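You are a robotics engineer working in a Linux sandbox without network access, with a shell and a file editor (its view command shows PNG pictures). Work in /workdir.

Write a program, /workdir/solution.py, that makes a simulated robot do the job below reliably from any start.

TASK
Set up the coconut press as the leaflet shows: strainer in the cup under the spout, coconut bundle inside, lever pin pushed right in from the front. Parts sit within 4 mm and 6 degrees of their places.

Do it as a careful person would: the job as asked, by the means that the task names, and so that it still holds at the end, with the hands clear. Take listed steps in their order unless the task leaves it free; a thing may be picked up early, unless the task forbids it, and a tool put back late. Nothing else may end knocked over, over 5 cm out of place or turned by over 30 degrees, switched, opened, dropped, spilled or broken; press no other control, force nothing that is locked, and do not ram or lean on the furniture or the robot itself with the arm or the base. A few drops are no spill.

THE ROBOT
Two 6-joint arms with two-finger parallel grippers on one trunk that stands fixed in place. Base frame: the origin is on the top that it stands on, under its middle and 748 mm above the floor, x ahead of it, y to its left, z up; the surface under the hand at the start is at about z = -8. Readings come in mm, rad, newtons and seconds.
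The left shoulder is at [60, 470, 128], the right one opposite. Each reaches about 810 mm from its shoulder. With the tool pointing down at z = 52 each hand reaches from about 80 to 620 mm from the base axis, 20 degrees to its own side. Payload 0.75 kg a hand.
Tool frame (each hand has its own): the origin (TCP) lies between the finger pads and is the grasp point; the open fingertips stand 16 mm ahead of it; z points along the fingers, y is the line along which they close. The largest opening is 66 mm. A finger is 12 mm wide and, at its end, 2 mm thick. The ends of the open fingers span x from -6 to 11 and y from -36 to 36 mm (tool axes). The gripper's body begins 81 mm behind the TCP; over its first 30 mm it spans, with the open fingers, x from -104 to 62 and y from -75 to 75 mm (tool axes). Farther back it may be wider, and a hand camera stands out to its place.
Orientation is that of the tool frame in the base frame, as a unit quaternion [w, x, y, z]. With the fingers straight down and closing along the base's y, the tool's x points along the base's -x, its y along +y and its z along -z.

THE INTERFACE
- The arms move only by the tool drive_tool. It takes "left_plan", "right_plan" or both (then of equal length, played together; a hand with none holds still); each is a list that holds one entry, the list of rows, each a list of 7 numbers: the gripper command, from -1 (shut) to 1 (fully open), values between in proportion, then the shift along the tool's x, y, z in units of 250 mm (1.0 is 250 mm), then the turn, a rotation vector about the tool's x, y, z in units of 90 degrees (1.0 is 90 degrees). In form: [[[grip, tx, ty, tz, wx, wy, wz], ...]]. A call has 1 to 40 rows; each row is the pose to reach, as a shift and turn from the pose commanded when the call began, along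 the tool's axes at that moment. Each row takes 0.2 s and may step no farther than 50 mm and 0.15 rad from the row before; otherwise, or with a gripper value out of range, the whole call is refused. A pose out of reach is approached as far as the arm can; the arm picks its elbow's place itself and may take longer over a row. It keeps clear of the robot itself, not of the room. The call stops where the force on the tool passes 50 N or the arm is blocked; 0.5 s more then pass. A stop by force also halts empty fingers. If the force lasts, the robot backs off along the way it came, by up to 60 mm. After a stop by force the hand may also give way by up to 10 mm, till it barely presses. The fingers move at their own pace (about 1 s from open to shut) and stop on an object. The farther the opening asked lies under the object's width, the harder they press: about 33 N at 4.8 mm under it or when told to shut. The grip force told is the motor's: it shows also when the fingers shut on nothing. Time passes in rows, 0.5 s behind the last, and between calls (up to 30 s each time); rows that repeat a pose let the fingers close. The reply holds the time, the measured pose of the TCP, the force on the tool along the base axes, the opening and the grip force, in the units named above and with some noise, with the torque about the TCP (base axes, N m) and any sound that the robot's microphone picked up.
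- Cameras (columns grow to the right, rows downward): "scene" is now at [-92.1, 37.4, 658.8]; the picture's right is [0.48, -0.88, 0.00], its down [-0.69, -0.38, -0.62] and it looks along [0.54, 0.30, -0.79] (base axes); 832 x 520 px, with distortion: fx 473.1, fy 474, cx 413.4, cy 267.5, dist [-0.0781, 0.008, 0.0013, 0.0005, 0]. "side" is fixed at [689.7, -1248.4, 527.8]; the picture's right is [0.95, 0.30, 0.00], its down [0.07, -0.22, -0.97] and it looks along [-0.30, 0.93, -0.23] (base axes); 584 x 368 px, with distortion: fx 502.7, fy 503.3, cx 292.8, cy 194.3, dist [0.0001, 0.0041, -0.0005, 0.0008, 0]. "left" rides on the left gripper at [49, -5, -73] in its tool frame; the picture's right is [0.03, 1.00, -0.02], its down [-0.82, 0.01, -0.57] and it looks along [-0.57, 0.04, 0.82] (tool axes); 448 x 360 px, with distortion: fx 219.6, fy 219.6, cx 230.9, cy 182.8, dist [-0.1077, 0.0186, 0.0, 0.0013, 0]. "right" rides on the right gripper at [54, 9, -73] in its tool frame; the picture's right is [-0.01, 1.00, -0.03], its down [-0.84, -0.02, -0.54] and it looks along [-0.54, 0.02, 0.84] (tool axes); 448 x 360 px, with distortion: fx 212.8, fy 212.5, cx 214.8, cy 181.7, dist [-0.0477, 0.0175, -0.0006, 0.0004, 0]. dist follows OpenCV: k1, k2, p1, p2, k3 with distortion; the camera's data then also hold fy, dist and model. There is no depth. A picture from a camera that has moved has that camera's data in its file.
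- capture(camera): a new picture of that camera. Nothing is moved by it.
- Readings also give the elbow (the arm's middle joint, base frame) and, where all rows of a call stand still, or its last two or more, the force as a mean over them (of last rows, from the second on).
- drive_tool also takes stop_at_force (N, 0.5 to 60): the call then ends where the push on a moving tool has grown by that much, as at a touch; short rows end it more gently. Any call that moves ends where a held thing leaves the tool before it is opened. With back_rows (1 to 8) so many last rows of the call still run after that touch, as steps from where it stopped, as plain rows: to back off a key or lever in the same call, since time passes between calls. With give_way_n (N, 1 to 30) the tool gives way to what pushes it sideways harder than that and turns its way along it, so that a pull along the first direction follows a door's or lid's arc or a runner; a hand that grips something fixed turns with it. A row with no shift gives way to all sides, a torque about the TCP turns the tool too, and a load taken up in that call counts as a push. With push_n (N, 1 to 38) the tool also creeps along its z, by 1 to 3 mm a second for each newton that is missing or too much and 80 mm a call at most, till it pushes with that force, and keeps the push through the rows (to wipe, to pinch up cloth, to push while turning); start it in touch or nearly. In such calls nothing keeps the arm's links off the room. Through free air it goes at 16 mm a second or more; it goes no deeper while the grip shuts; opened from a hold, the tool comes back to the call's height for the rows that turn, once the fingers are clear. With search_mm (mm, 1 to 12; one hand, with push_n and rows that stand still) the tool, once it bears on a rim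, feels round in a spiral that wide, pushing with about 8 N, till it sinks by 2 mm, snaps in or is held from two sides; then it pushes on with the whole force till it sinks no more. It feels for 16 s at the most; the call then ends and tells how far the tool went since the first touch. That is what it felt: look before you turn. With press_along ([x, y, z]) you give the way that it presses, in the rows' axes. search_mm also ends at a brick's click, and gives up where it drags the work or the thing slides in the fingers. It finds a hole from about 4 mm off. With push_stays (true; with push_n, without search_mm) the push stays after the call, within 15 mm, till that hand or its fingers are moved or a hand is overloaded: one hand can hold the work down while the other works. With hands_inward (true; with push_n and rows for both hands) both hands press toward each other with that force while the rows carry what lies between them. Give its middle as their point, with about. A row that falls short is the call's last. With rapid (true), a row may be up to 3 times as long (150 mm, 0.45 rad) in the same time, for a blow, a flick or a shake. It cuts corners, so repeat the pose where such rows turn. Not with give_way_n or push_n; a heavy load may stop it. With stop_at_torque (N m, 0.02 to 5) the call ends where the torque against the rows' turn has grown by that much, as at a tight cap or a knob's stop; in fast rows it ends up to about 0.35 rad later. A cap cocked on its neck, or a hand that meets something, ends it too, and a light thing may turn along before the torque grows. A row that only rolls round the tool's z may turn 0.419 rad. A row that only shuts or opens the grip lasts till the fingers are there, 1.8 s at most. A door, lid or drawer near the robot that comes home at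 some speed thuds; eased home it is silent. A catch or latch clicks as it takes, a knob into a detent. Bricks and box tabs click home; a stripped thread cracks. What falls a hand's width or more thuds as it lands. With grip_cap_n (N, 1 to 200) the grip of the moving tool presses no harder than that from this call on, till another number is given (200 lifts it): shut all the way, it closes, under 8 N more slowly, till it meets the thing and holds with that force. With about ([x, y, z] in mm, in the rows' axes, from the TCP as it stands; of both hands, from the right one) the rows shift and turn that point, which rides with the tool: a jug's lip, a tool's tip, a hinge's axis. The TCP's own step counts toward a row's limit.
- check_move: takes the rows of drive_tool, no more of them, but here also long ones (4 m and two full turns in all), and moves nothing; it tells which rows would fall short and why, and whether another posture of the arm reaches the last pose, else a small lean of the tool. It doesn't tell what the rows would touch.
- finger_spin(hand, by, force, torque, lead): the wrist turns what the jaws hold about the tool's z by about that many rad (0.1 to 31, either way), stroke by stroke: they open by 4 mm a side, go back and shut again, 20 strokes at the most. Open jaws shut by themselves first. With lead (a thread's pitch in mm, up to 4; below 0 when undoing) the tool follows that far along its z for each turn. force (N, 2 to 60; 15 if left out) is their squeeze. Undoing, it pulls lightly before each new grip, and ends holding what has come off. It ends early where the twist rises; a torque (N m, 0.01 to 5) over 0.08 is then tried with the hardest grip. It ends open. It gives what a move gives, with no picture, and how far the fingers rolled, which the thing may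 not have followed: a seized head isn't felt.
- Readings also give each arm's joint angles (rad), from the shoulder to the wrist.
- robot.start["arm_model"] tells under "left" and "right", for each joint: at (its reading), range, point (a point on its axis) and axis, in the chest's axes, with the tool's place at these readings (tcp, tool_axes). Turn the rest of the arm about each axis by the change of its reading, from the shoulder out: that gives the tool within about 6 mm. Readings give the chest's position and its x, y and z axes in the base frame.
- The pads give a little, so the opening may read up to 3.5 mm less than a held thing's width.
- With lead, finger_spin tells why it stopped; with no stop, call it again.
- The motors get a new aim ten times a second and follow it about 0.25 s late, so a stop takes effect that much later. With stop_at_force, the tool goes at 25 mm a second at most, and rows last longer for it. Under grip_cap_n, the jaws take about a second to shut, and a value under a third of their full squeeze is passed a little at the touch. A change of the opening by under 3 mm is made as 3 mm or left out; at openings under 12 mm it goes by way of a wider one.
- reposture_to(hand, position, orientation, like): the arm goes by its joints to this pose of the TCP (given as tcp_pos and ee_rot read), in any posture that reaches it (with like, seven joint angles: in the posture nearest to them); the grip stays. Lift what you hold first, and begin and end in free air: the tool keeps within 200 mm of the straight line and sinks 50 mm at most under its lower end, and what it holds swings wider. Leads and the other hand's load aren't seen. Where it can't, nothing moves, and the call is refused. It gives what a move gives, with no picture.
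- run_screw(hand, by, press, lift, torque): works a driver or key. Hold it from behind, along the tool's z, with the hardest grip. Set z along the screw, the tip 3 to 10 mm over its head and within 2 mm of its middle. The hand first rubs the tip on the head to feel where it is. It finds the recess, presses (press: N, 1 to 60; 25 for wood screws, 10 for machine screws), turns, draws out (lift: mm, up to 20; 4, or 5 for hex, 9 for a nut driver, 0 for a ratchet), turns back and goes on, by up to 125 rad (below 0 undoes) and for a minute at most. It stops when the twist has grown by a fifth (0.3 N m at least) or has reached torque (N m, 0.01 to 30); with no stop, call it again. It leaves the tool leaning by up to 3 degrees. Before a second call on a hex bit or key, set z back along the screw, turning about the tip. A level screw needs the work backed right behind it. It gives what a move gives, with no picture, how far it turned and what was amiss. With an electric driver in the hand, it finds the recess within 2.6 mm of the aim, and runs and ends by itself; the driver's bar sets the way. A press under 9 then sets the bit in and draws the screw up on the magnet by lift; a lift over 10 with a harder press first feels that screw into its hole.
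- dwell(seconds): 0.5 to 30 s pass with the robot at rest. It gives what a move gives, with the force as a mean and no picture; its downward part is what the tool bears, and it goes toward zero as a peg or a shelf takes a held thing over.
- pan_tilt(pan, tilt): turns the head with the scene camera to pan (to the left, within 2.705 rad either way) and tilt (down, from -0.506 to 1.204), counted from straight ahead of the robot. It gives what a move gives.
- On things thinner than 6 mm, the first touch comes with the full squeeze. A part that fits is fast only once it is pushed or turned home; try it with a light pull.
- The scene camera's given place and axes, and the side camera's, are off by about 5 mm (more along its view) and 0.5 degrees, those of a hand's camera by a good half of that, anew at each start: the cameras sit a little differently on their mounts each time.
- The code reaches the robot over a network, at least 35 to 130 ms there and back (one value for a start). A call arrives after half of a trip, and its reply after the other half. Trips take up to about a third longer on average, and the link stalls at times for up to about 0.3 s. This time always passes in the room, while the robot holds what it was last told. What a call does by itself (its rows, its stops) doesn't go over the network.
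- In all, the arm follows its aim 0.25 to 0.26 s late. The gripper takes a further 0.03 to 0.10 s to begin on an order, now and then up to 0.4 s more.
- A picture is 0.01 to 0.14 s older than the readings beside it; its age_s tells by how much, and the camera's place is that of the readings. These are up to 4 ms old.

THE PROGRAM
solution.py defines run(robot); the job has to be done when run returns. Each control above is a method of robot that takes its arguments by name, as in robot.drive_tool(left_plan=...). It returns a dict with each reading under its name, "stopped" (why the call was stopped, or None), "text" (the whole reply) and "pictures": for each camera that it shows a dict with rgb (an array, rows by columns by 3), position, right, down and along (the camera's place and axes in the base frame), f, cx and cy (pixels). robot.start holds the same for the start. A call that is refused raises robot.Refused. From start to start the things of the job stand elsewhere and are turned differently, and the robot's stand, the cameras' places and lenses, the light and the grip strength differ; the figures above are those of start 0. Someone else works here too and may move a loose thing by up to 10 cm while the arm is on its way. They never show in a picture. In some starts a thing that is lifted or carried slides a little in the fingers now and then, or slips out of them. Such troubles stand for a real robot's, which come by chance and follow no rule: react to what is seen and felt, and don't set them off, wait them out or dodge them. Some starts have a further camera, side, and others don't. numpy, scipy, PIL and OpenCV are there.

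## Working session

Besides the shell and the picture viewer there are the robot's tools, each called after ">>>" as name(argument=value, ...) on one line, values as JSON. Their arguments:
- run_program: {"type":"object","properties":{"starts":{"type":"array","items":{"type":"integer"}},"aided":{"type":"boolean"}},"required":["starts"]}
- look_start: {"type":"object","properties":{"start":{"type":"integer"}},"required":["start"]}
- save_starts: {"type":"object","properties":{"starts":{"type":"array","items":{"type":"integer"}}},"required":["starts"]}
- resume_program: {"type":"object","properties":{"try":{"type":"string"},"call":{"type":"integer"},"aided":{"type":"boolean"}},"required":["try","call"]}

Start 0 reads:
t: 0.0
left_tcp_pos: [327.9, 382.8, 306.0]
left_ee_rot: [-0.005, 0.0, 1.0, 0.003]
left_wrist_force: [-0.5, 0.1, -0.4]
left_moment: [0.04, -0.02, 0.01]
left_gripper_width: 65.9
left_gripper_force: 0.1
left_joint angles: [0.316, -0.22, 0.0, 1.548, -0.002, 1.826, 0.314]
left_elbow: [53.1, 471.9, 434.1]
right_tcp_pos: [300.7, -470.1, 324.8]
right_ee_rot: [-0.006, -0.001, 1.0, -0.001]
right_wrist_force: [-0.1, 0.1, -0.4]
right_moment: [0.04, 0.0, -0.01]
right_gripper_width: 65.9
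right_gripper_force: 0.1
right_joint angles: [0.002, -0.333, 0.0, 1.588, -0.002, 1.901, -0.003]
right_elbow: [18.0, -469.9, 431.2]
chest position: [0.2, 0.1, 128.1]
chest axes: [[1.0, 0.0, 0.0], [0.0, 1.0, 0.0], [0.0, 0.0, 1.0]]
head pan, tilt: [0.503, 0.906]
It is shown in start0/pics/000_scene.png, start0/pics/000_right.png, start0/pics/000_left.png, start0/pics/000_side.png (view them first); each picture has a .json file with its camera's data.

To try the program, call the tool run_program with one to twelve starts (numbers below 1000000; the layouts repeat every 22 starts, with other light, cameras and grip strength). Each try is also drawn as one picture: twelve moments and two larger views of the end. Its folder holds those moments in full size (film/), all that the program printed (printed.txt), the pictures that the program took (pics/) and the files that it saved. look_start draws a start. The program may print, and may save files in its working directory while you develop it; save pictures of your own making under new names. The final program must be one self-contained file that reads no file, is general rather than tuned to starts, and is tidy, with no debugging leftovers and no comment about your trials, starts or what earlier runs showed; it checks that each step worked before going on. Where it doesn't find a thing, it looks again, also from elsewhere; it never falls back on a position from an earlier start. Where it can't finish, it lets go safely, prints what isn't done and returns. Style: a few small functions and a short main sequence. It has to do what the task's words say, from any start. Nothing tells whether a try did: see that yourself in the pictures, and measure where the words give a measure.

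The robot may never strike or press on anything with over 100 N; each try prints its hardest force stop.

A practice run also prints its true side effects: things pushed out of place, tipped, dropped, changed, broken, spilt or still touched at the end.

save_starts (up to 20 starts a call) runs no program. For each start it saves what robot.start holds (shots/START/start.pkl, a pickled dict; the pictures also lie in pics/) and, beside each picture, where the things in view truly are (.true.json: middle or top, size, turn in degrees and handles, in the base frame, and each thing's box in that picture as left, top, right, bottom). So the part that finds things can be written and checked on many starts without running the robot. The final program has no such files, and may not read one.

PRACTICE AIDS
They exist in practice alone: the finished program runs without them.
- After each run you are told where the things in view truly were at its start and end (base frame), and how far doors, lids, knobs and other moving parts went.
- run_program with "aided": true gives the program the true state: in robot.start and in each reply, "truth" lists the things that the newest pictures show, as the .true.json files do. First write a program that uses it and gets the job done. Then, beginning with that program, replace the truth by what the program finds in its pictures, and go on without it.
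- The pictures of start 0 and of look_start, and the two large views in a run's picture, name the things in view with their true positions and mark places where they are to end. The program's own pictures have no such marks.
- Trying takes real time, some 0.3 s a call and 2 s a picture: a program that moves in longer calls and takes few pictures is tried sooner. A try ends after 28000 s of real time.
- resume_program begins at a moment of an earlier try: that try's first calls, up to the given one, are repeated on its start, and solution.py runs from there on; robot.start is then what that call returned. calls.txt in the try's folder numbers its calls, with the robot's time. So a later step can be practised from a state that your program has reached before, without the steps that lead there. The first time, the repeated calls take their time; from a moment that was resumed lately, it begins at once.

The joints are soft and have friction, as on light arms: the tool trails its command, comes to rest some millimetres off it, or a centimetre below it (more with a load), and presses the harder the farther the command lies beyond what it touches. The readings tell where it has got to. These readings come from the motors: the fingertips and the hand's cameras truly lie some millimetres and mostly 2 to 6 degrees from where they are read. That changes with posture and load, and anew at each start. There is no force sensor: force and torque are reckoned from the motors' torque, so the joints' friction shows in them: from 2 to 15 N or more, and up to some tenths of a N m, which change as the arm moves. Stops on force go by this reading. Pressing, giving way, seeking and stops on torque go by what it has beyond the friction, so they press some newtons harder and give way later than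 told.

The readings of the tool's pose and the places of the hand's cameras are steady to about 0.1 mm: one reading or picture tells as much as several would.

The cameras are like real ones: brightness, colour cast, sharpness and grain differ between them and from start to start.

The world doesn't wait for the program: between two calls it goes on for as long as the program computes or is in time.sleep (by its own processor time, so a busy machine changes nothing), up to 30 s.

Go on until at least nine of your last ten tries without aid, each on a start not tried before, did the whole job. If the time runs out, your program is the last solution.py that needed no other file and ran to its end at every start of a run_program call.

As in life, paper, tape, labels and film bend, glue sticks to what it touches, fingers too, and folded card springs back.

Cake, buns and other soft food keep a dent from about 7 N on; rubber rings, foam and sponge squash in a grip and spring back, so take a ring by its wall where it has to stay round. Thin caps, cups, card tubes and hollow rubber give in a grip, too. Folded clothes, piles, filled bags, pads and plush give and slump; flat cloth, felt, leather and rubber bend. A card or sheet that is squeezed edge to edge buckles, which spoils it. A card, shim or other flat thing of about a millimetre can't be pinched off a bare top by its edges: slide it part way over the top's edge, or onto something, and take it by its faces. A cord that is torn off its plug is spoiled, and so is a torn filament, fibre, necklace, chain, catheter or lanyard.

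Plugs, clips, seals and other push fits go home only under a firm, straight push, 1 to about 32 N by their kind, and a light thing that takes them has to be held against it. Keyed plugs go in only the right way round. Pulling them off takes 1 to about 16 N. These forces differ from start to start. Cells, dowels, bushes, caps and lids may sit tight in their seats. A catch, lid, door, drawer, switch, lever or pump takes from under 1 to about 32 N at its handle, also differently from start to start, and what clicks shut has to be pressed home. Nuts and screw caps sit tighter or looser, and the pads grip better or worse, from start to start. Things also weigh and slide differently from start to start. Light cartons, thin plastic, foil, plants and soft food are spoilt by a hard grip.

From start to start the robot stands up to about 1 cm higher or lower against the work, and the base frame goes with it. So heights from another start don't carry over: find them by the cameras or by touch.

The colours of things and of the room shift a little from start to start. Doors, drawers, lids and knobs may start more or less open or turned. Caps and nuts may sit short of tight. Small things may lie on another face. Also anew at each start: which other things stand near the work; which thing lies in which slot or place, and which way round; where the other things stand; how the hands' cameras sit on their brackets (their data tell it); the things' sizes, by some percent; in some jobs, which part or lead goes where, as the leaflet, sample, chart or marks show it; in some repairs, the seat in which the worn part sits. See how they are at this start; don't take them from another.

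```bash
cd /workdir; ls -laR . | head -50; cat start0/pics/*.json; nproc; python3 -c "import cv2, numpy, scipy; print(cv2.__version__, numpy.__version__, scipy.__version__)"
```

```text
.:
total 16
drwxr-xr-x  4 agent agent 4096 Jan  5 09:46 .
drwxr-xr-x 22 root  root  4096 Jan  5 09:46 ..
drwxr-xr-x  2 agent agent 4096 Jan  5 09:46 pics
drwxr-xr-x  3 agent agent 4096 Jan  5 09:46 start0

./pics:
total 8
drwxr-xr-x 2 agent agent 4096 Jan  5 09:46 .
drwxr-xr-x 4 agent agent 4096 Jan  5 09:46 ..

./start0:
total 12
drwxr-xr-x 3 agent agent 4096 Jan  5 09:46 .
drwxr-xr-x 4 agent agent 4096 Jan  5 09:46 ..
drwxr-xr-x 2 agent agent 4096 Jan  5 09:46 pics

./start0/pics:
total 1524
drwxr-xr-x 2 agent agent   4096 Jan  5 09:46 .
drwxr-xr-x 3 agent agent   4096 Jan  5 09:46 ..
-rw-r--r-- 1 agent agent    267 Jan  1  1970 000_left.json
-rw-r--r-- 1 agent agent 228257 Jan  1  1970 000_left.png
-rw-r--r-- 1 agent agent    273 Jan  1  1970 000_right.json
-rw-r--r-- 1 agent agent 227790 Jan  1  1970 000_right.png
-rw-r--r-- 1 agent agent    271 Jan  1  1970 000_scene.json
-rw-r--r-- 1 agent agent 721454 Jan  1  1970 000_scene.png
-rw-r--r-- 1 agent agent    273 Jan  1  1970 000_side.json
-rw-r--r-- 1 agent agent 348397 Jan  1  1970 000_side.png
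{"position": [280.0, 378.3, 379.1], "right": [-0.031, 0.9991, 0.0286], "down": [0.8269, 0.0096, 0.5623], "along": [0.5615, 0.041, -0.8265], "f": 219.6, "cx": 230.9, "cy": 182.8, "fy": 219.6, "dist": [-0.1077, 0.0186, 0.0, 0.0013, 0], "model": "radial", "age_s": 0.02}{"position": [247.3, -459.6, 398.0], "right": [0.0048, 0.9996, 0.0277], "down": [0.847, -0.0187, 0.5313], "along": [0.5316, 0.0208, -0.8467], "f": 212.8, "cx": 214.8, "cy": 181.7, "fy": 212.5, "dist": [-0.0477, 0.0175, -0.0006, 0.0004, 0], "model": "radial", "age_s": 0.04}{"position": [-92.1, 37.4, 658.8], "right": [0.4822, -0.8761, 0.0], "down": [-0.6893, -0.3794, -0.6172], "along": [0.5407, 0.2976, -0.7868], "f": 473.1, "cx": 413.4, "cy": 267.5, "fy": 474.0, "dist": [-0.0781, 0.008, 0.0013, 0.0005, 0], "model": "radial", "age_s": 0.026}{"position": [689.7, -1248.4, 527.8], "right": [0.9525, 0.3045, 0.0], "down": [0.0694, -0.2171, -0.9737], "along": [-0.2965, 0.9274, -0.228], "f": 502.7, "cx": 292.8, "cy": 194.3, "fy": 503.3, "dist": [0.0001, 0.0041, -0.0005, 0.0008, 0], "model": "radial", "age_s": 0.073}2
4.12.0 2.3.5 1.16.1
```

View /workdir/start0/pics/000_scene.png

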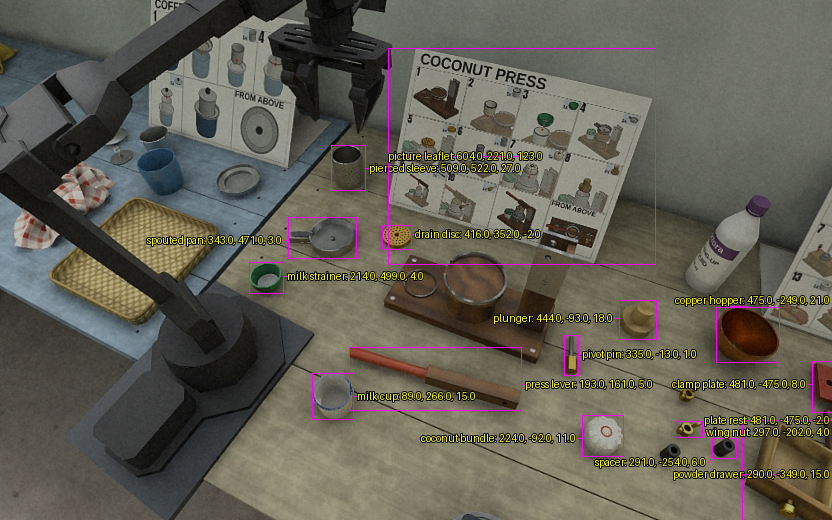

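View /workdir/start0/pics/000_right.png

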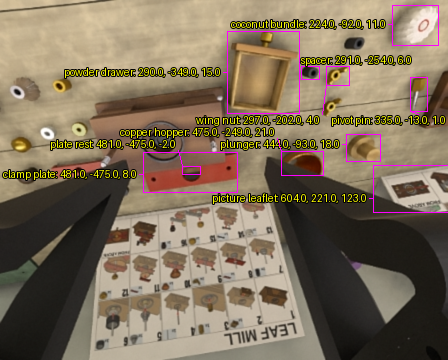

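View /workdir/start0/pics/000_left.png

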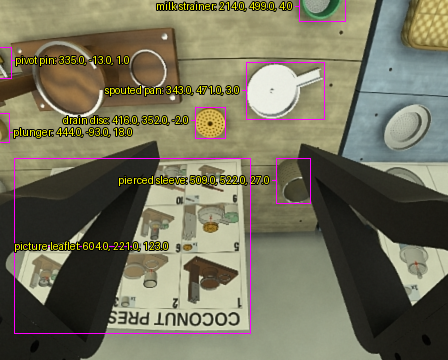

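View /workdir/start0/pics/000_side.png

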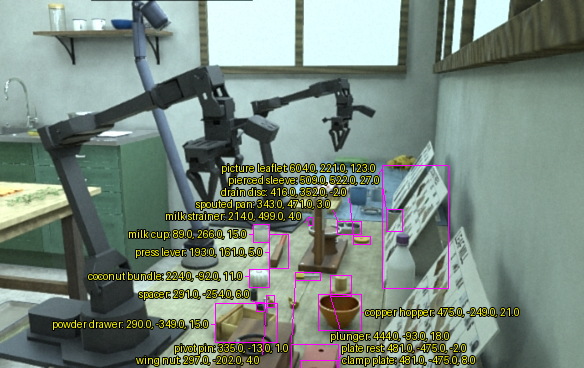

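>>> save_starts(starts=[0,1,2,3,4,5,6,7,8,9,10,11,12,13,14,15,16,17,18,19])

```text
shots/0: start.pkl, pics/000_scene.true.json, pics/000_right.true.json, pics/000_left.true.json, pics/000_side.true.json
shots/1: start.pkl, pics/000_scene.true.json, pics/000_right.true.json, pics/000_left.true.json, pics/000_side.true.json
shots/2: start.pkl, pics/000_scene.true.json, pics/000_right.true.json, pics/000_left.true.json, pics/000_side.true.json
shots/3: start.pkl, pics/000_scene.true.json, pics/000_right.true.json, pics/000_left.true.json, pics/000_side.true.json
shots/4: start.pkl, pics/000_scene.true.json, pics/000_right.true.json, pics/000_left.true.json, pics/000_side.true.json
start 5: the simulator could not run this start; take another
shots/6: start.pkl, pics/000_scene.true.json, pics/000_right.true.json, pics/000_left.true.json, pics/000_side.true.json
shots/7: start.pkl, pics/000_scene.true.json, pics/000_right.true.json, pics/000_left.true.json, pics/000_side.true.json
shots/8: start.pkl, pics/000_scene.true.json, pics/000_right.true.json, pics/000_left.true.json, pics/000_side.true.json
shots/9: start.pkl, pics/000_scene.true.json, pics/000_right.true.json, pics/000_left.true.json, pics/000_side.true.json
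shots/10: start.pkl, pics/000_scene.true.json, pics/000_right.true.json, pics/000_left.true.json, pics/000_side.true.json
shots/11: start.pkl, pics/000_scene.true.json, pics/000_right.true.json, pics/000_left.true.json, pics/000_side.true.json
shots/12: start.pkl, pics/000_scene.true.json, pics/000_right.true.json, pics/000_left.true.json, pics/000_side.true.json
shots/13: start.pkl, pics/000_scene.true.json, pics/000_right.true.json, pics/000_left.true.json, pics/000_side.true.json
shots/14: start.pkl, pics/000_scene.true.json, pics/000_right.true.json, pics/000_left.true.json, pics/000_side.true.json
shots/15: start.pkl, pics/000_scene.true.json, pics/000_right.true.json, pics/000_left.true.json, pics/000_side.true.json
shots/16: start.pkl, pics/000_scene.true.json, pics/000_right.true.json, pics/000_left.true.json, pics/000_side.true.json
shots/17: start.pkl, pics/000_scene.true.json, pics/000_right.true.json, pics/000_left.true.json, pics/000_side.true.json
shots/18: start.pkl, pics/000_scene.true.json, pics/000_right.true.json, pics/000_left.true.json, pics/000_side.true.json
shots/19: start.pkl, pics/000_scene.true.json, pics/000_right.true.json, pics/000_left.true.json, pics/000_side.true.json
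```

```bash
cd /workdir; ls -R shots | head -40; cat shots/0/pics/*scene*.true.json
```

```text
shots:
0
1
10
11
12
13
14
15
16
17
18
19
2
3
4
6
7
8
9

shots/0:
pics
start.pkl

shots/0/pics:
000_left.json
000_left.png
000_left.true.json
000_right.json
000_right.png
000_right.true.json
000_scene.json
000_scene.png
000_scene.true.json
000_side.json
000_side.png
000_side.true.json

shots/1:
{"time_s": 0.0, "things": [{"name": "milk cup", "centre": [89.0, 266.0, 15.0], "size": [55.0, 55.0, 45.0], "yaw": 96.0, "tilt": 0, "foot_top_z": [-8.0, 37.0], "box": [312, 373, 353, 419]}, {"name": "milk strainer", "centre": [214.0, 499.0, 4.0], "size": [53.0, 53.0, 22.0], "yaw": 137.0, "tilt": 0, "foot_top_z": [-8.0, 15.0], "box": [249, 262, 283, 293]}, {"name": "spouted pan", "centre": [343.0, 471.0, 3.0], "size": [124.0, 85.0, 20.0], "yaw": -63.0, "tilt": 0, "foot_top_z": [-8.0, 13.0], "box": [288, 217, 356, 258]}, {"name": "drain disc", "centre": [416.0, 352.0, -2.0], "size": [54.0, 54.0, 11.0], "yaw": 73.0, "tilt": 0, "foot_top_z": [-8.0, 4.0], "box": [382, 225, 411, 249]}, {"name": "pierced sleeve", "centre": [509.0, 522.0, 27.0], "size": [61.0, 60.0, 70.0], "yaw": 22.0, "tilt": 0, "foot_top_z": [-8.0, 62.0], "box": [331, 145, 365, 190]}, {"name": "coconut bundle", "centre": [224.0, -92.0, 11.0], "size": [50.0, 50.0, 37.0], "yaw": -103.0, "tilt": 0, "foot_top_z": [-8.0, 30.0], "box": [582, 415, 623, 456]}, {"name": "plunger", "centre": [444.0, -93.0, 18.0], "size": [54.0, 54.0, 51.0], "yaw": -55.0, "tilt": 0, "foot_top_z": [-8.0, 44.0], "box": [619, 300, 656, 339]}, {"name": "press lever", "centre": [193.0, 161.0, 5.0], "size": [265.0, 20.0, 26.0], "yaw": -79.0, "tilt": 0, "foot_top_z": [-8.0, 18.0], "box": [349, 347, 521, 410]}, {"name": "pivot pin", "centre": [335.0, -13.0, 1.0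], "size": [20.0, 18.0, 65.0], "yaw": -73.0, "tilt": 90, "foot_top_z": [-8.0, 10.0], "box": [564, 335, 578, 375]}, {"name": "powder drawer", "centre": [290.0, -349.0, 15.0], "size": [99.0, 117.0, 45.0], "yaw": -97.0, "tilt": 0, "foot_top_z": [-8.0, 37.0], "box": [742, 420, 843, 530]}, {"name": "clamp plate", "centre": [481.0, -475.0, 8.0], "size": [195.0, 62.0, 9.0], "yaw": -84.0, "tilt": 0, "foot_top_z": [4.0, 13.0], "box": [812, 361, 854, 412]}, {"name": "plate rest", "centre": [481.0, -475.0, -2.0], "size": [106.0, 70.0, 12.0], "yaw": -84.0, "tilt": 0, "foot_top_z": [-8.0, 4.0], "box": [840, 406, 851, 415]}, {"name": "spacer", "centre": [291.0, -254.0, 6.0], "size": [18.0, 17.0, 27.0], "yaw": -92.0, "tilt": 0, "foot_top_z": [-8.0, 20.0], "box": [712, 438, 736, 458]}, {"name": "picture leaflet", "centre": [604.0, 221.0, 123.0], "size": [412.0, 189.0, 260.0], "yaw": -83.0, "tilt": 0, "foot_top_z": [-8.0, 253.0], "box": [388, 48, 655, 264]}, {"name": "copper hopper", "centre": [475.0, -249.0, 21.0], "size": [90.0, 90.0, 56.0], "yaw": -99.0, "tilt": 0, "foot_top_z": [-8.0, 49.0], "box": [716, 307, 779, 362]}, {"name": "wing nut", "centre": [297.0, -202.0, 4.0], "size": [40.0, 18.0, 22.0], "yaw": -46.0, "tilt": 0, "foot_top_z": [-8.0, 15.0], "box": [675, 421, 702, 437]}]}
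```

```bash
cd /workdir; python3 -c "
import pickle
d=pickle.load(open('shots/0/start.pkl','rb'))
for k,v in d.items():
    if k=='pictures':
        for c,p in v.items(): print(c,{a:(b.shape if a=='rgb' else b) for a,b in p.items()})
    else: print(k,v)
"
python3 -c "
import cv2
im=cv2.imread('shots/0/pics/000_scene.png')
cv2.imwrite('/tmp/a.png',cv2.resize(im[40:280,380:670],None,fx=5,fy=5,interpolation=cv2.INTER_CUBIC))
"
```

```text
stopped None
text t: 0.0
left_tcp_pos: [327.9, 382.8, 306.0]
left_ee_rot: [-0.005, 0.0, 1.0, 0.003]
left_wrist_force: [-0.5, 0.1, -0.4]
left_moment: [0.04, -0.02, 0.01]
left_gripper_width: 65.9
left_gripper_force: 0.1
left_joint angles: [0.316, -0.22, 0.0, 1.548, -0.002, 1.826, 0.314]
left_elbow: [53.1, 471.9, 434.1]
right_tcp_pos: [300.7, -470.1, 324.8]
right_ee_rot: [-0.006, -0.001, 1.0, -0.001]
right_wrist_force: [-0.1, 0.1, -0.4]
right_moment: [0.04, 0.0, -0.01]
right_gripper_width: 65.9
right_gripper_force: 0.1
right_joint angles: [0.002, -0.333, 0.0, 1.588, -0.002, 1.901, -0.003]
right_elbow: [18.0, -469.9, 431.2]
chest position: [0.2, 0.1, 128.1]
chest axes: [[1.0, 0.0, 0.0], [0.0, 1.0, 0.0], [0.0, 0.0, 1.0]]
head pan, tilt: [0.503, 0.906]
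t 0.0
left_tcp_pos [327.9, 382.8, 306.0]
left_ee_rot [-0.005, 0.0, 1.0, 0.003]
left_wrist_force [-0.5, 0.1, -0.4]
left_moment [0.04, -0.02, 0.01]
left_gripper_width 65.9
left_gripper_force 0.1
left_joint angles [0.316, -0.22, 0.0, 1.548, -0.002, 1.826, 0.314]
left_elbow [53.1, 471.9, 434.1]
right_tcp_pos [300.7, -470.1, 324.8]
right_ee_rot [-0.006, -0.001, 1.0, -0.001]
right_wrist_force [-0.1, 0.1, -0.4]
right_moment [0.04, 0.0, -0.01]
right_gripper_width 65.9
right_gripper_force 0.1
right_joint angles [0.002, -0.333, 0.0, 1.588, -0.002, 1.901, -0.003]
right_elbow [18.0, -469.9, 431.2]
chest position [0.2, 0.1, 128.1]
chest axes [[1.0, 0.0, 0.0], [0.0, 1.0, 0.0], [0.0, 0.0, 1.0]]
head pan, tilt [0.503, 0.906]
scene {'position': array([-92.1,  37.4, 658.8]), 'right': array([ 0.4822, -0.8761,  0.    ]), 'down': array([-0.6893, -0.3794, -0.6172]), 'along': array([ 0.5407,  0.2976, -0.7868]), 'f': 473.1, 'cx': 413.4, 'cy': 267.5, 'fy': 474.0, 'dist': array([-0.0781,  0.008 ,  0.0013,  0.0005,  0.    ]), 'model': 'radial', 'age_s': 0.026, 'rgb': (520, 832, 3)}
right {'position': array([ 247.3, -459.6,  398. ]), 'right': array([0.0048, 0.9996, 0.0277]), 'down': array([ 0.847 , -0.0187,  0.5313]), 'along': array([ 0.5316,  0.0208, -0.8467]), 'f': 212.8, 'cx': 214.8, 'cy': 181.7, 'fy': 212.5, 'dist': array([-0.0477,  0.0175, -0.0006,  0.0004,  0.    ]), 'model': 'radial', 'age_s': 0.04, 'rgb': (360, 448, 3)}
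left {'position': array([280. , 378.3, 379.1]), 'right': array([-0.031 ,  0.9991,  0.0286]), 'down': array([0.8269, 0.0096, 0.5623]), 'along': array([ 0.5615,  0.041 , -0.8265]), 'f': 219.6, 'cx': 230.9, 'cy': 182.8, 'fy': 219.6, 'dist': array([-0.1077,  0.0186,  0.    ,  0.0013,  0.    ]), 'model': 'radial', 'age_s': 0.02, 'rgb': (360, 448, 3)}
side {'position': array([  689.7, -1248.4,   527.8]), 'right': array([0.9525, 0.3045, 0.    ]), 'down': array([ 0.0694, -0.2171, -0.9737]), 'along': array([-0.2965,  0.9274, -0.228 ]), 'f': 502.7, 'cx': 292.8, 'cy': 194.3, 'fy': 503.3, 'dist': array([ 0.0001,  0.0041, -0.0005,  0.0008,  0.    ]), 'model': 'radial', 'age_s': 0.073, 'rgb': (368, 584, 3)}
arm_model {'left': {'at': [0.31521, -0.21991, 0.0, 1.54881, -0.00157, 1.82492, 0.31381], 'range': [[-3.05433, 3.05433], [-1.81514, 1.22173], [0.0, 0.0], [0.03491, 3.10669], [-3.05433, 3.05433], [-1.8326, 2.19911], [-3.05433, 3.05433]], 'point': [[60.0, 470.0, -48.0], [60.0, 470.0, 0.0], [60.0, 470.0, 0.0], [53.0, 472.3, 305.8], [237.7, 412.1, 353.7], [330.0, 382.0, 377.7], [328.8, 382.5, 272.9]], 'axis': [[0.0, 0.0, -1.0], [0.31, 0.9507, 0.0], [0.0, 0.0, 0.0], [0.31, 0.9507, 0.0], [-0.9231, 0.301, -0.2395], [0.3097, 0.9508, 0.0015], [0.0112, -0.0052, 0.9999]], 'slides': [False, False, False, False, False, False, False], 'tcp': [327.8, 383.0, 177.9], 'tool_axes': [[-0.9999, 0.0001, 0.0104], [0.0002, 1.0, 0.0052], [-0.0104, 0.0052, -0.9999]]}, 'right': {'at': [0.00122, -0.33406, 0.0, 1.5879, -0.00244, 1.89979, -0.00297], 'range': [[-3.05433, 3.05433], [-1.81514, 1.22173], [0.0, 0.0], [0.03491, 3.10669], [-3.05433, 3.05433], [-1.8326, 2.19911], [-3.05433, 3.05433]], 'point': [[60.0, -470.0, -48.0], [60.0, -470.0, 0.0], [60.0, -470.0, 0.0], [17.9, -470.0, 303.0], [208.0, -469.8, 365.3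], [303.0, -469.7, 396.5], [301.7, -470.0, 291.7]], 'axis': [[0.0, 0.0, 1.0], [-0.0011, 1.0, 0.0], [0.0, 0.0, 0.0], [-0.0011, 1.0, 0.0], [0.9502, 0.0011, 0.3116], [-0.0004, 1.0, -0.0023], [-0.0122, -0.0023, -0.9999]], 'slides': [False, False, False, False, False, False, False], 'tcp': [300.6, -470.2, 196.7], 'tool_axes': [[-0.9999, -0.0026, 0.0114], [-0.0026, 1.0, -0.0022], [-0.0114, -0.0023, -0.9999]]}}
```

View /tmp/a.png

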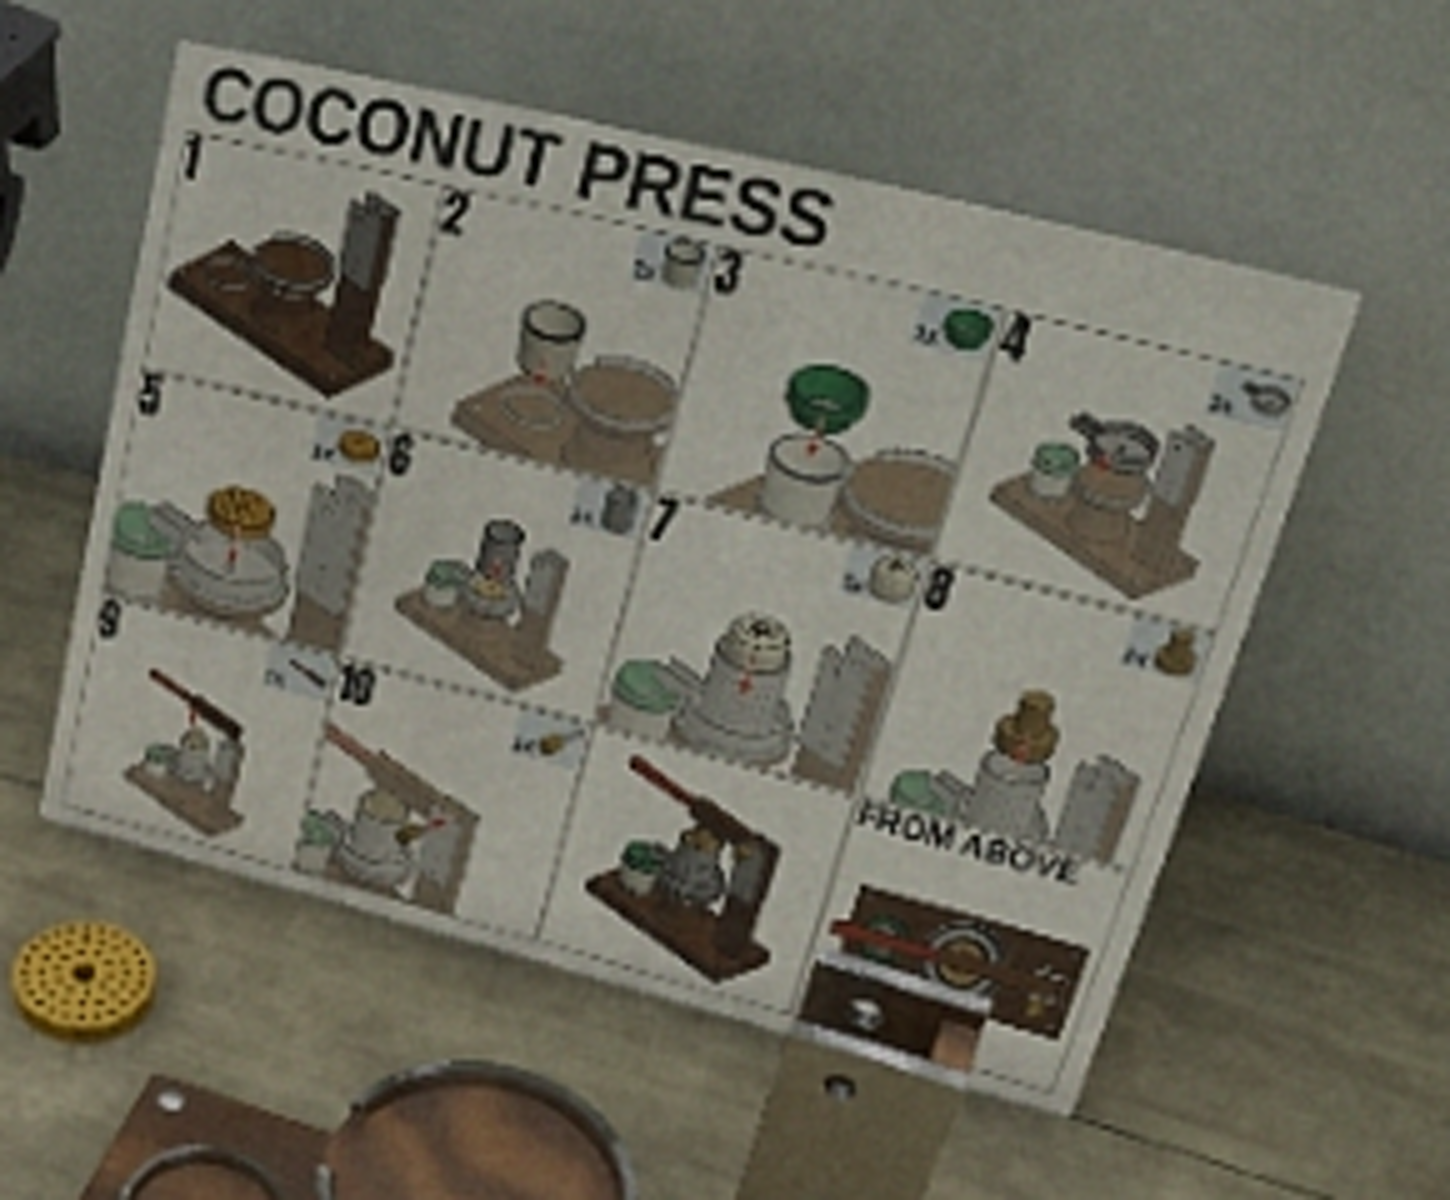

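```bash
cd /workdir; cat > /tmp/m.py <<'E'
import cv2,numpy as np,json,glob
S=[0,1,2,3,4,6,7,8,9,10,11,12,13,14,15,16,17,18,19]
for k in range(0,len(S),4):
    ims=[cv2.imread(f'shots/{s}/pics/000_scene.png') for s in S[k:k+4]]
    for im,s in zip(ims,S[k:k+4]): cv2.putText(im,str(s),(10,30),0,1,(0,255,255),2)
    while len(ims)<4: ims.append(ims[0]*0)
    cv2.imwrite(f'/tmp/m{k//4}.png',np.vstack([np.hstack(ims[:2]),np.hstack(ims[2:])]))
N=['milk cup','milk strainer','spouted pan','drain disc','pierced sleeve','coconut bundle','plunger','press lever','pivot pin']
allnames=set()
for n in N:
  print(n)
  for s in S:
    T={}
    for f in glob.glob(f'shots/{s}/pics/*.true.json'):
        for t in json.load(open(f))['things']: T[t['name']]=t; allnames.add(t['name'])
    sc=[t['name'] for t in json.load(open(f'shots/{s}/pics/000_scene.true.json'))['things']]
    t=T.get(n)
    print('  ',s, t and (t['centre'],t['size'],t['yaw'],t['tilt'],t['foot_top_z']), '' if n in sc else 'NOT IN SCENE')
print(allnames)
E
python3 /tmp/m.py
```

```text
milk cup
   0 ([89.0, 266.0, 15.0], [55.0, 55.0, 45.0], 96.0, 0, [-8.0, 37.0]) 
   1 ([118.0, 324.0, 17.0], [57.0, 57.0, 47.0], 44.0, 0, [-6.0, 41.0]) 
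   2 ([323.0, 382.0, 18.0], [57.0, 57.0, 46.0], -126.0, 0, [-5.0, 41.0]) 
   3 ([122.0, 306.0, 24.0], [62.0, 62.0, 50.0], -101.0, 0, [-1.0, 49.0]) 
   4 ([168.0, 338.0, 22.0], [58.0, 58.0, 48.0], -88.0, 0, [-2.0, 45.0]) 
   6 ([165.0, 252.0, 22.0], [55.0, 55.0, 45.0], -112.0, 0, [0.0, 45.0]) 
   7 ([252.0, 308.0, 14.0], [56.0, 56.0, 46.0], -103.0, 0, [-9.0, 37.0]) 
   8 ([92.0, 329.0, 18.0], [56.0, 56.0, 46.0], 134.0, 0, [-5.0, 40.0]) 
   9 ([243.0, 381.0, 21.0], [58.0, 58.0, 47.0], -67.0, 0, [-3.0, 45.0]) 
   10 ([226.0, 358.0, 18.0], [62.0, 62.0, 51.0], -28.0, 0, [-8.0, 43.0]) 
   11 ([197.0, 365.0, 14.0], [55.0, 55.0, 45.0], -82.0, 0, [-8.0, 37.0]) 
   12 ([235.0, 367.0, 17.0], [56.0, 56.0, 46.0], 176.0, 0, [-6.0, 40.0]) 
   13 ([252.0, 343.0, 17.0], [60.0, 60.0, 49.0], -80.0, 0, [-8.0, 41.0]) 
   14 ([254.0, 299.0, 16.0], [54.0, 54.0, 44.0], 130.0, 0, [-6.0, 38.0]) 
   15 ([192.0, 339.0, 17.0], [59.0, 59.0, 48.0], -90.0, 0, [-7.0, 41.0]) 
   16 ([266.0, 388.0, 14.0], [55.0, 55.0, 45.0], -152.0, 0, [-9.0, 36.0]) 
   17 ([292.0, 367.0, 20.0], [58.0, 58.0, 47.0], -86.0, 0, [-3.0, 44.0]) 
   18 ([138.0, 243.0, 17.0], [56.0, 56.0, 46.0], -88.0, 0, [-6.0, 40.0]) 
   19 ([281.0, 287.0, 19.0], [55.0, 55.0, 45.0], -73.0, 0, [-4.0, 41.0]) 
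milk strainer
   0 ([214.0, 499.0, 4.0], [53.0, 53.0, 22.0], 137.0, 0, [-8.0, 15.0]) 
   1 ([215.0, 410.0, 6.0], [56.0, 56.0, 23.0], -67.0, 0, [-6.0, 17.0]) 
   2 ([272.0, 479.0, 7.0], [56.0, 56.0, 23.0], -103.0, 0, [-5.0, 18.0]) 
   3 ([263.0, 414.0, 11.0], [61.0, 61.0, 25.0], -76.0, 0, [-1.0, 24.0]) 
   4 ([324.0, 493.0, 10.0], [57.0, 57.0, 24.0], -126.0, 0, [-2.0, 22.0]) 
   6 ([261.0, 474.0, 11.0], [53.0, 53.0, 22.0], -78.0, 0, [0.0, 22.0]) 
   7 ([170.0, 367.0, 2.0], [55.0, 55.0, 23.0], -140.0, 0, [-9.0, 14.0]) 
   8 ([214.0, 469.0, 6.0], [55.0, 55.0, 23.0], -90.0, 0, [-5.0, 18.0]) 
   9 ([314.0, 520.0, 9.0], [57.0, 57.0, 24.0], -98.0, 0, [-3.0, 21.0]) 
   10 ([252.0, 507.0, 5.0], [61.0, 61.0, 25.0], 135.0, 0, [-8.0, 18.0]) 
   11 ([278.0, 504.0, 3.0], [54.0, 54.0, 22.0], -96.0, 0, [-8.0, 14.0]) 
   12 ([265.0, 497.0, 6.0], [55.0, 55.0, 23.0], -132.0, 0, [-6.0, 17.0]) 
   13 ([337.0, 432.0, 4.0], [59.0, 59.0, 24.0], -113.0, 0, [-8.0, 17.0]) 
   14 ([132.0, 341.0, 5.0], [53.0, 53.0, 22.0], -95.0, 0, [-6.0, 16.0]) 
   15 ([51.0, 291.0, 5.0], [58.0, 58.0, 24.0], -84.0, 0, [-7.0, 17.0]) 
   16 ([297.0, 485.0, 2.0], [54.0, 54.0, 22.0], -125.0, 0, [-9.0, 14.0]) 
   17 ([236.0, 478.0, 8.0], [57.0, 57.0, 24.0], 119.0, 0, [-3.0, 20.0]) 
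   18 ([255.0, 472.0, 6.0], [55.0, 55.0, 23.0], -80.0, 0, [-6.0, 17.0]) 
   19 ([120.0, 299.0, 7.0], [53.0, 53.0, 22.0], -42.0, 0, [-4.0, 19.0]) 
spouted pan
   0 ([343.0, 471.0, 3.0], [124.0, 85.0, 20.0], -63.0, 0, [-8.0, 13.0]) 
   1 ([327.0, 410.0, 5.0], [130.0, 89.0, 21.0], -100.0, 0, [-6.0, 15.0]) 
   2 ([84.0, 235.0, 6.0], [129.0, 89.0, 21.0], 89.0, 0, [-5.0, 16.0]) 
   3 ([360.0, 432.0, 10.0], [141.0, 97.0, 23.0], -91.0, 0, [-1.0, 22.0]) 
   4 ([334.0, 382.0, 9.0], [133.0, 91.0, 22.0], -105.0, 0, [-2.0, 20.0]) 
   6 ([396.0, 400.0, 10.0], [124.0, 85.0, 20.0], -129.0, 0, [0.0, 20.0]) 
   7 ([376.0, 394.0, 1.0], [129.0, 88.0, 21.0], -96.0, 0, [-9.0, 12.0]) 
   8 ([336.0, 341.0, 5.0], [127.0, 87.0, 21.0], -110.0, 0, [-5.0, 16.0]) 
   9 ([434.0, 506.0, 8.0], [132.0, 91.0, 22.0], -156.0, 0, [-3.0, 19.0]) 
   10 ([336.0, 443.0, 4.0], [142.0, 98.0, 23.0], -102.0, 0, [-8.0, 15.0]) 
   11 ([312.0, 387.0, 2.0], [125.0, 86.0, 20.0], -97.0, 0, [-8.0, 12.0]) 
   12 ([406.0, 420.0, 5.0], [129.0, 88.0, 21.0], -79.0, 0, [-6.0, 15.0]) 
   13 ([462.0, 440.0, 3.0], [137.0, 94.0, 22.0], 96.0, 0, [-8.0, 15.0]) 
   14 ([318.0, 384.0, 4.0], [124.0, 85.0, 20.0], -107.0, 0, [-6.0, 14.0]) 
   15 ([289.0, 450.0, 4.0], [135.0, 93.0, 22.0], -92.0, 0, [-7.0, 15.0]) 
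   16 ([419.0, 456.0, 2.0], [125.0, 86.0, 21.0], -106.0, 0, [-9.0, 12.0]) 
   17 ([69.0, 262.0, 7.0], [132.0, 91.0, 22.0], -95.0, 0, [-3.0, 18.0]) 
   18 ([419.0, 418.0, 5.0], [128.0, 88.0, 21.0], 34.0, 0, [-6.0, 15.0]) 
   19 ([318.0, 435.0, 7.0], [124.0, 85.0, 20.0], -79.0, 0, [-4.0, 17.0]) 
drain disc
   0 ([416.0, 352.0, -2.0], [54.0, 54.0, 11.0], 73.0, 0, [-8.0, 4.0]) 
   1 ([463.0, 511.0, 0.0], [56.0, 56.0, 12.0], -84.0, 0, [-6.0, 6.0]) 
   2 ([447.0, 583.0, 1.0], [56.0, 56.0, 12.0], -52.0, 0, [-5.0, 7.0]) 
   3 ([367.0, 559.0, 5.0], [61.0, 61.0, 13.0], -30.0, 0, [-1.0, 11.0]) 
   4 ([451.0, 93.0, 4.0], [57.0, 57.0, 12.0], 77.0, 0, [-2.0, 10.0]) 
   6 ([230.0, 353.0, 6.0], [54.0, 54.0, 11.0], 70.0, 0, [0.0, 11.0]) 
   7 ([382.0, 275.0, -4.0], [56.0, 56.0, 12.0], -44.0, 0, [-9.0, 2.0]) 
   8 ([345.0, 514.0, 0.0], [55.0, 55.0, 11.0], 0.0, 0, [-5.0, 6.0]) 
   9 ([208.0, 553.0, 3.0], [57.0, 57.0, 12.0], -159.0, 0, [-3.0, 9.0]) 
   10 ([435.0, 86.0, -1.0], [62.0, 62.0, 13.0], 29.0, 0, [-8.0, 5.0]) 
   11 ([376.0, 252.0, -2.0], [54.0, 54.0, 11.0], -180.0, 0, [-8.0, 3.0]) 
   12 ([403.0, 543.0, 0.0], [56.0, 56.0, 12.0], 122.0, 0, [-6.0, 6.0]) 
   13 ([495.0, 66.0, -2.0], [59.0, 59.0, 12.0], -108.0, 0, [-8.0, 4.0]) 
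   14 ([431.0, 250.0, -1.0], [54.0, 54.0, 11.0], 44.0, 0, [-6.0, 5.0]) 
   15 ([393.0, 278.0, -1.0], [59.0, 59.0, 12.0], -91.0, 0, [-7.0, 5.0]) 
   16 ([459.0, 279.0, -3.0], [54.0, 54.0, 11.0], -167.0, 0, [-9.0, 2.0]) 
   17 ([431.0, 99.0, 3.0], [57.0, 57.0, 12.0], 176.0, 0, [-3.0, 8.0]) 
   18 ([454.0, 274.0, 0.0], [56.0, 56.0, 11.0], -114.0, 0, [-6.0, 6.0]) 
   19 ([422.0, 293.0, 2.0], [54.0, 54.0, 11.0], -11.0, 0, [-4.0, 7.0]) 
pierced sleeve
   0 ([509.0, 522.0, 27.0], [61.0, 60.0, 70.0], 22.0, 0, [-8.0, 62.0]) 
   1 ([368.0, 304.0, 30.0], [64.0, 62.0, 73.0], 173.0, 0, [-6.0, 67.0]) 
   2 ([431.0, 369.0, 31.0], [64.0, 62.0, 72.0], 98.0, 0, [-5.0, 68.0]) 
   3 ([496.0, 414.0, 38.0], [69.0, 68.0, 79.0], -147.0, 0, [-1.0, 78.0]) 
   4 ([437.0, 217.0, 35.0], [65.0, 64.0, 74.0], -128.0, 0, [-2.0, 72.0]) 
   6 ([600.0, 476.0, 35.0], [61.0, 60.0, 70.0], -6.0, 0, [0.0, 70.0]) 
   7 ([515.0, 457.0, 27.0], [63.0, 62.0, 72.0], -30.0, 0, [-9.0, 63.0]) 
   8 ([39.0, -122.0, 30.0], [63.0, 61.0, 71.0], -161.0, 0, [-5.0, 66.0]) 
   9 ([503.0, -103.0, 34.0], [65.0, 64.0, 74.0], 85.0, 0, [-3.0, 71.0]) 
   10 ([473.0, -100.0, 32.0], [70.0, 68.0, 80.0], 39.0, 0, [-8.0, 72.0]) 
   11 ([314.0, -123.0, 27.0], [61.0, 60.0, 70.0], -32.0, 0, [-8.0, 62.0]) 
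   12 ([628.0, 467.0, 30.0], [63.0, 62.0, 72.0], -89.0, 0, [-6.0, 66.0]) 
   13 ([178.0, 118.0, 30.0], [67.0, 66.0, 76.0], -94.0, 0, [-8.0, 69.0]) 
   14 ([465.0, 136.0, 28.0], [61.0, 59.0, 69.0], 22.0, 0, [-6.0, 63.0]) 
   15 ([427.0, 463.0, 31.0], [67.0, 65.0, 76.0], 161.0, 0, [-7.0, 69.0]) 
   16 ([429.0, -139.0, 26.0], [62.0, 60.0, 70.0], 67.0, 0, [-9.0, 61.0]) 
   17 ([374.0, 524.0, 34.0], [65.0, 63.0, 74.0], -87.0, 0, [-3.0, 70.0]) 
   18 ([608.0, 429.0, 30.0], [63.0, 62.0, 72.0], 19.0, 0, [-6.0, 66.0]) 
   19 ([422.0, 487.0, 31.0], [61.0, 60.0, 70.0], -71.0, 0, [-4.0, 66.0]) 
coconut bundle
   0 ([224.0, -92.0, 11.0], [50.0, 50.0, 37.0], -103.0, 0, [-8.0, 30.0]) 
   1 ([328.0, -55.0, 13.0], [52.0, 52.0, 39.0], -74.0, 0, [-6.0, 33.0]) 
   2 ([122.0, -4.0, 14.0], [52.0, 52.0, 39.0], -111.0, 0, [-5.0, 34.0]) 
   3 ([306.0, -78.0, 20.0], [56.0, 56.0, 42.0], -101.0, 0, [-1.0, 41.0]) 
   4 ([290.0, -64.0, 18.0], [53.0, 53.0, 40.0], -78.0, 0, [-2.0, 38.0]) 
   6 ([312.0, -119.0, 19.0], [50.0, 50.0, 37.0], -125.0, 0, [0.0, 37.0]) 
   7 ([172.0, -86.0, 10.0], [51.0, 51.0, 38.0], -98.0, 0, [-9.0, 29.0]) 
   8 ([210.0, -87.0, 14.0], [51.0, 51.0, 38.0], -110.0, 0, [-5.0, 33.0]) 
   9 ([264.0, -61.0, 17.0], [53.0, 53.0, 40.0], 29.0, 0, [-3.0, 37.0]) 
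   10 ([289.0, -15.0, 13.0], [57.0, 57.0, 42.0], 81.0, 0, [-8.0, 35.0]) 
   11 ([255.0, -40.0, 11.0], [50.0, 50.0, 37.0], -108.0, 0, [-8.0, 29.0]) 
   12 ([226.0, -46.0, 13.0], [51.0, 51.0, 38.0], 113.0, 0, [-6.0, 32.0]) 
   13 ([235.0, -101.0, 13.0], [55.0, 55.0, 41.0], -118.0, 0, [-8.0, 33.0]) 
   14 ([234.0, -102.0, 12.0], [50.0, 50.0, 37.0], -32.0, 0, [-6.0, 31.0]) 
   15 ([317.0, -158.0, 13.0], [54.0, 54.0, 40.0], -52.0, 0, [-7.0, 33.0]) 
   16 ([194.0, -48.0, 10.0], [50.0, 50.0, 37.0], -94.0, 0, [-9.0, 29.0]) 
   17 ([131.0, -34.0, 16.0], [53.0, 53.0, 39.0], -82.0, 0, [-3.0, 36.0]) 
   18 ([133.0, -9.0, 13.0], [51.0, 51.0, 38.0], -5.0, 0, [-6.0, 33.0]) 
   19 ([355.0, -83.0, 15.0], [50.0, 50.0, 37.0], 112.0, 0, [-4.0, 33.0]) 
plunger
   0 ([444.0, -93.0, 18.0], [54.0, 54.0, 51.0], -55.0, 0, [-8.0, 44.0]) 
   1 ([411.0, 99.0, 21.0], [56.0, 56.0, 54.0], -83.0, 0, [-6.0, 48.0]) 
   2 ([467.0, 164.0, 22.0], [56.0, 56.0, 53.0], 113.0, 0, [-5.0, 48.0]) 
   3 ([83.0, 82.0, 28.0], [61.0, 61.0, 58.0], -122.0, 0, [-1.0, 57.0]) 
   4 ([470.0, 400.0, 25.0], [57.0, 57.0, 55.0], 71.0, 0, [-2.0, 53.0]) 
   6 ([456.0, 67.0, 26.0], [54.0, 54.0, 51.0], -162.0, 0, [0.0, 51.0]) 
   7 ([346.0, -113.0, 17.0], [56.0, 56.0, 53.0], 101.0, 0, [-9.0, 44.0]) 
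   8 ([471.0, 401.0, 21.0], [55.0, 55.0, 52.0], -125.0, 0, [-5.0, 47.0]) 
   9 ([347.0, 384.0, 24.0], [57.0, 57.0, 55.0], -16.0, 0, [-3.0, 52.0]) 
   10 ([450.0, 515.0, 21.0], [62.0, 62.0, 59.0], -65.0, 0, [-8.0, 51.0]) 
   11 ([516.0, 497.0, 18.0], [54.0, 54.0, 51.0], -64.0, 0, [-8.0, 43.0]) 
   12 ([335.0, -119.0, 21.0], [56.0, 56.0, 53.0], -79.0, 0, [-6.0, 47.0]) 
   13 ([472.0, 291.0, 20.0], [59.0, 59.0, 56.0], -16.0, 0, [-8.0, 48.0]) 
   14 ([437.0, 476.0, 19.0], [54.0, 54.0, 51.0], -145.0, 0, [-6.0, 45.0]) 
   15 ([211.0, -68.0, 21.0], [59.0, 59.0, 56.0], 102.0, 0, [-7.0, 49.0]) 
   16 ([601.0, 484.0, 17.0], [54.0, 54.0, 52.0], 52.0, 0, [-9.0, 43.0]) 
   17 ([386.0, -69.0, 24.0], [57.0, 57.0, 54.0], -2.0, 0, [-3.0, 51.0]) 
   18 ([309.0, -95.0, 21.0], [56.0, 56.0, 53.0], -9.0, 0, [-6.0, 47.0]) 
   19 ([415.0, 9.0, 22.0], [54.0, 54.0, 51.0], -175.0, 0, [-4.0, 48.0]) 
press lever
   0 ([193.0, 161.0, 5.0], [265.0, 20.0, 26.0], -79.0, 0, [-8.0, 18.0]) 
   1 ([210.0, 107.0, 8.0], [276.0, 21.0, 27.0], -85.0, 0, [-6.0, 21.0]) 
   2 ([197.0, 200.0, 9.0], [275.0, 21.0, 27.0], -99.0, 0, [-5.0, 22.0]) 
   3 ([255.0, 187.0, 14.0], [300.0, 23.0, 29.0], -97.0, 0, [-1.0, 28.0]) 
   4 ([245.0, 149.0, 12.0], [282.0, 22.0, 28.0], -95.0, 0, [-2.0, 26.0]) 
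   6 ([239.0, 144.0, 13.0], [265.0, 20.0, 26.0], -93.0, 0, [0.0, 26.0]) 
   7 ([275.0, 115.0, 4.0], [274.0, 21.0, 27.0], -93.0, 0, [-9.0, 17.0]) 
   8 ([126.0, 105.0, 8.0], [271.0, 21.0, 27.0], -92.0, 0, [-5.0, 21.0]) 
   9 ([200.0, 210.0, 11.0], [282.0, 22.0, 28.0], -77.0, 0, [-3.0, 25.0]) 
   10 ([183.0, 173.0, 7.0], [302.0, 23.0, 30.0], -88.0, 0, [-8.0, 22.0]) 
   11 ([144.0, 71.0, 5.0], [265.0, 20.0, 26.0], -86.0, 0, [-8.0, 18.0]) 
   12 ([217.0, 167.0, 7.0], [273.0, 21.0, 27.0], -89.0, 0, [-6.0, 21.0]) 
   13 ([279.0, 115.0, 6.0], [290.0, 22.0, 29.0], -97.0, 0, [-8.0, 21.0]) 
   14 ([198.0, 134.0, 7.0], [263.0, 20.0, 26.0], -80.0, 0, [-6.0, 20.0]) 
   15 ([158.0, 145.0, 7.0], [288.0, 22.0, 28.0], -87.0, 0, [-7.0, 21.0]) 
   16 ([195.0, 178.0, 4.0], [267.0, 21.0, 26.0], -100.0, 0, [-9.0, 17.0]) 
   17 ([215.0, 182.0, 10.0], [281.0, 22.0, 28.0], -89.0, 0, [-3.0, 24.0]) 
   18 ([233.0, 143.0, 8.0], [273.0, 21.0, 27.0], -94.0, 0, [-6.0, 21.0]) 
   19 ([183.0, 95.0, 9.0], [264.0, 20.0, 26.0], -82.0, 0, [-4.0, 22.0]) 
pivot pin
   0 ([335.0, -13.0, 1.0], [20.0, 18.0, 65.0], -73.0, 90, [-8.0, 10.0]) 
   1 ([336.0, -136.0, 3.0], [21.0, 18.0, 68.0], -99.0, 90, [-6.0, 13.0]) 
   2 ([450.0, 39.0, 4.0], [21.0, 18.0, 68.0], -74.0, 90, [-5.0, 13.0]) 
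   3 ([373.0, -21.0, 9.0], [23.0, 20.0, 74.0], -95.0, 90, [-1.0, 19.0]) 
   4 ([368.0, -99.0, 7.0], [22.0, 19.0, 69.0], -92.0, 90, [-2.0, 17.0]) 
   6 ([409.0, -53.0, 9.0], [20.0, 18.0, 65.0], -71.0, 90, [0.0, 18.0]) 
   7 ([455.0, -145.0, 0.0], [21.0, 18.0, 67.0], -72.0, 90, [-9.0, 9.0]) 
   8 ([308.0, -73.0, 4.0], [21.0, 18.0, 67.0], -60.0, 90, [-5.0, 13.0]) 
   9 ([393.0, -111.0, 7.0], [22.0, 19.0, 69.0], -103.0, 90, [-3.0, 16.0]) 
   10 ([374.0, -105.0, 2.0], [23.0, 20.0, 74.0], -77.0, 90, [-8.0, 12.0]) 
   11 ([395.0, 7.0, 1.0], [20.0, 18.0, 65.0], -58.0, 90, [-8.0, 10.0]) 
   12 ([420.0, -83.0, 3.0], [21.0, 18.0, 67.0], -128.0, 90, [-6.0, 12.0]) 
   13 ([441.0, -76.0, 2.0], [22.0, 19.0, 71.0], -74.0, 90, [-8.0, 12.0]) 
   14 ([490.0, -53.0, 3.0], [20.0, 18.0, 65.0], -60.0, 90, [-6.0, 11.0]) 
   15 ([421.0, -38.0, 3.0], [22.0, 19.0, 71.0], -70.0, 90, [-7.0, 12.0]) 
   16 ([428.0, -34.0, 0.0], [21.0, 18.0, 65.0], -91.0, 90, [-9.0, 9.0]) 
   17 ([340.0, -8.0, 6.0], [22.0, 19.0, 69.0], -84.0, 90, [-3.0, 15.0]) 
   18 ([352.0, -37.0, 3.0], [21.0, 18.0, 67.0], -82.0, 90, [-6.0, 12.0]) 
   19 ([482.0, -77.0, 5.0], [20.0, 18.0, 65.0], -86.0, 90, [-4.0, 14.0]) 
{'spouted pan', 'drain disc', 'pivot pin', 'drip plate', 'washing-up liquid', 'press lever', 'clamp plate', 'spacer', 'coconut bundle', 'plunger', 'milk cup', 'wing nut', 'copper hopper', 'pierced sleeve', 'powder drawer', 'plate rest', 'picture leaflet', 'milk strainer'}
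```

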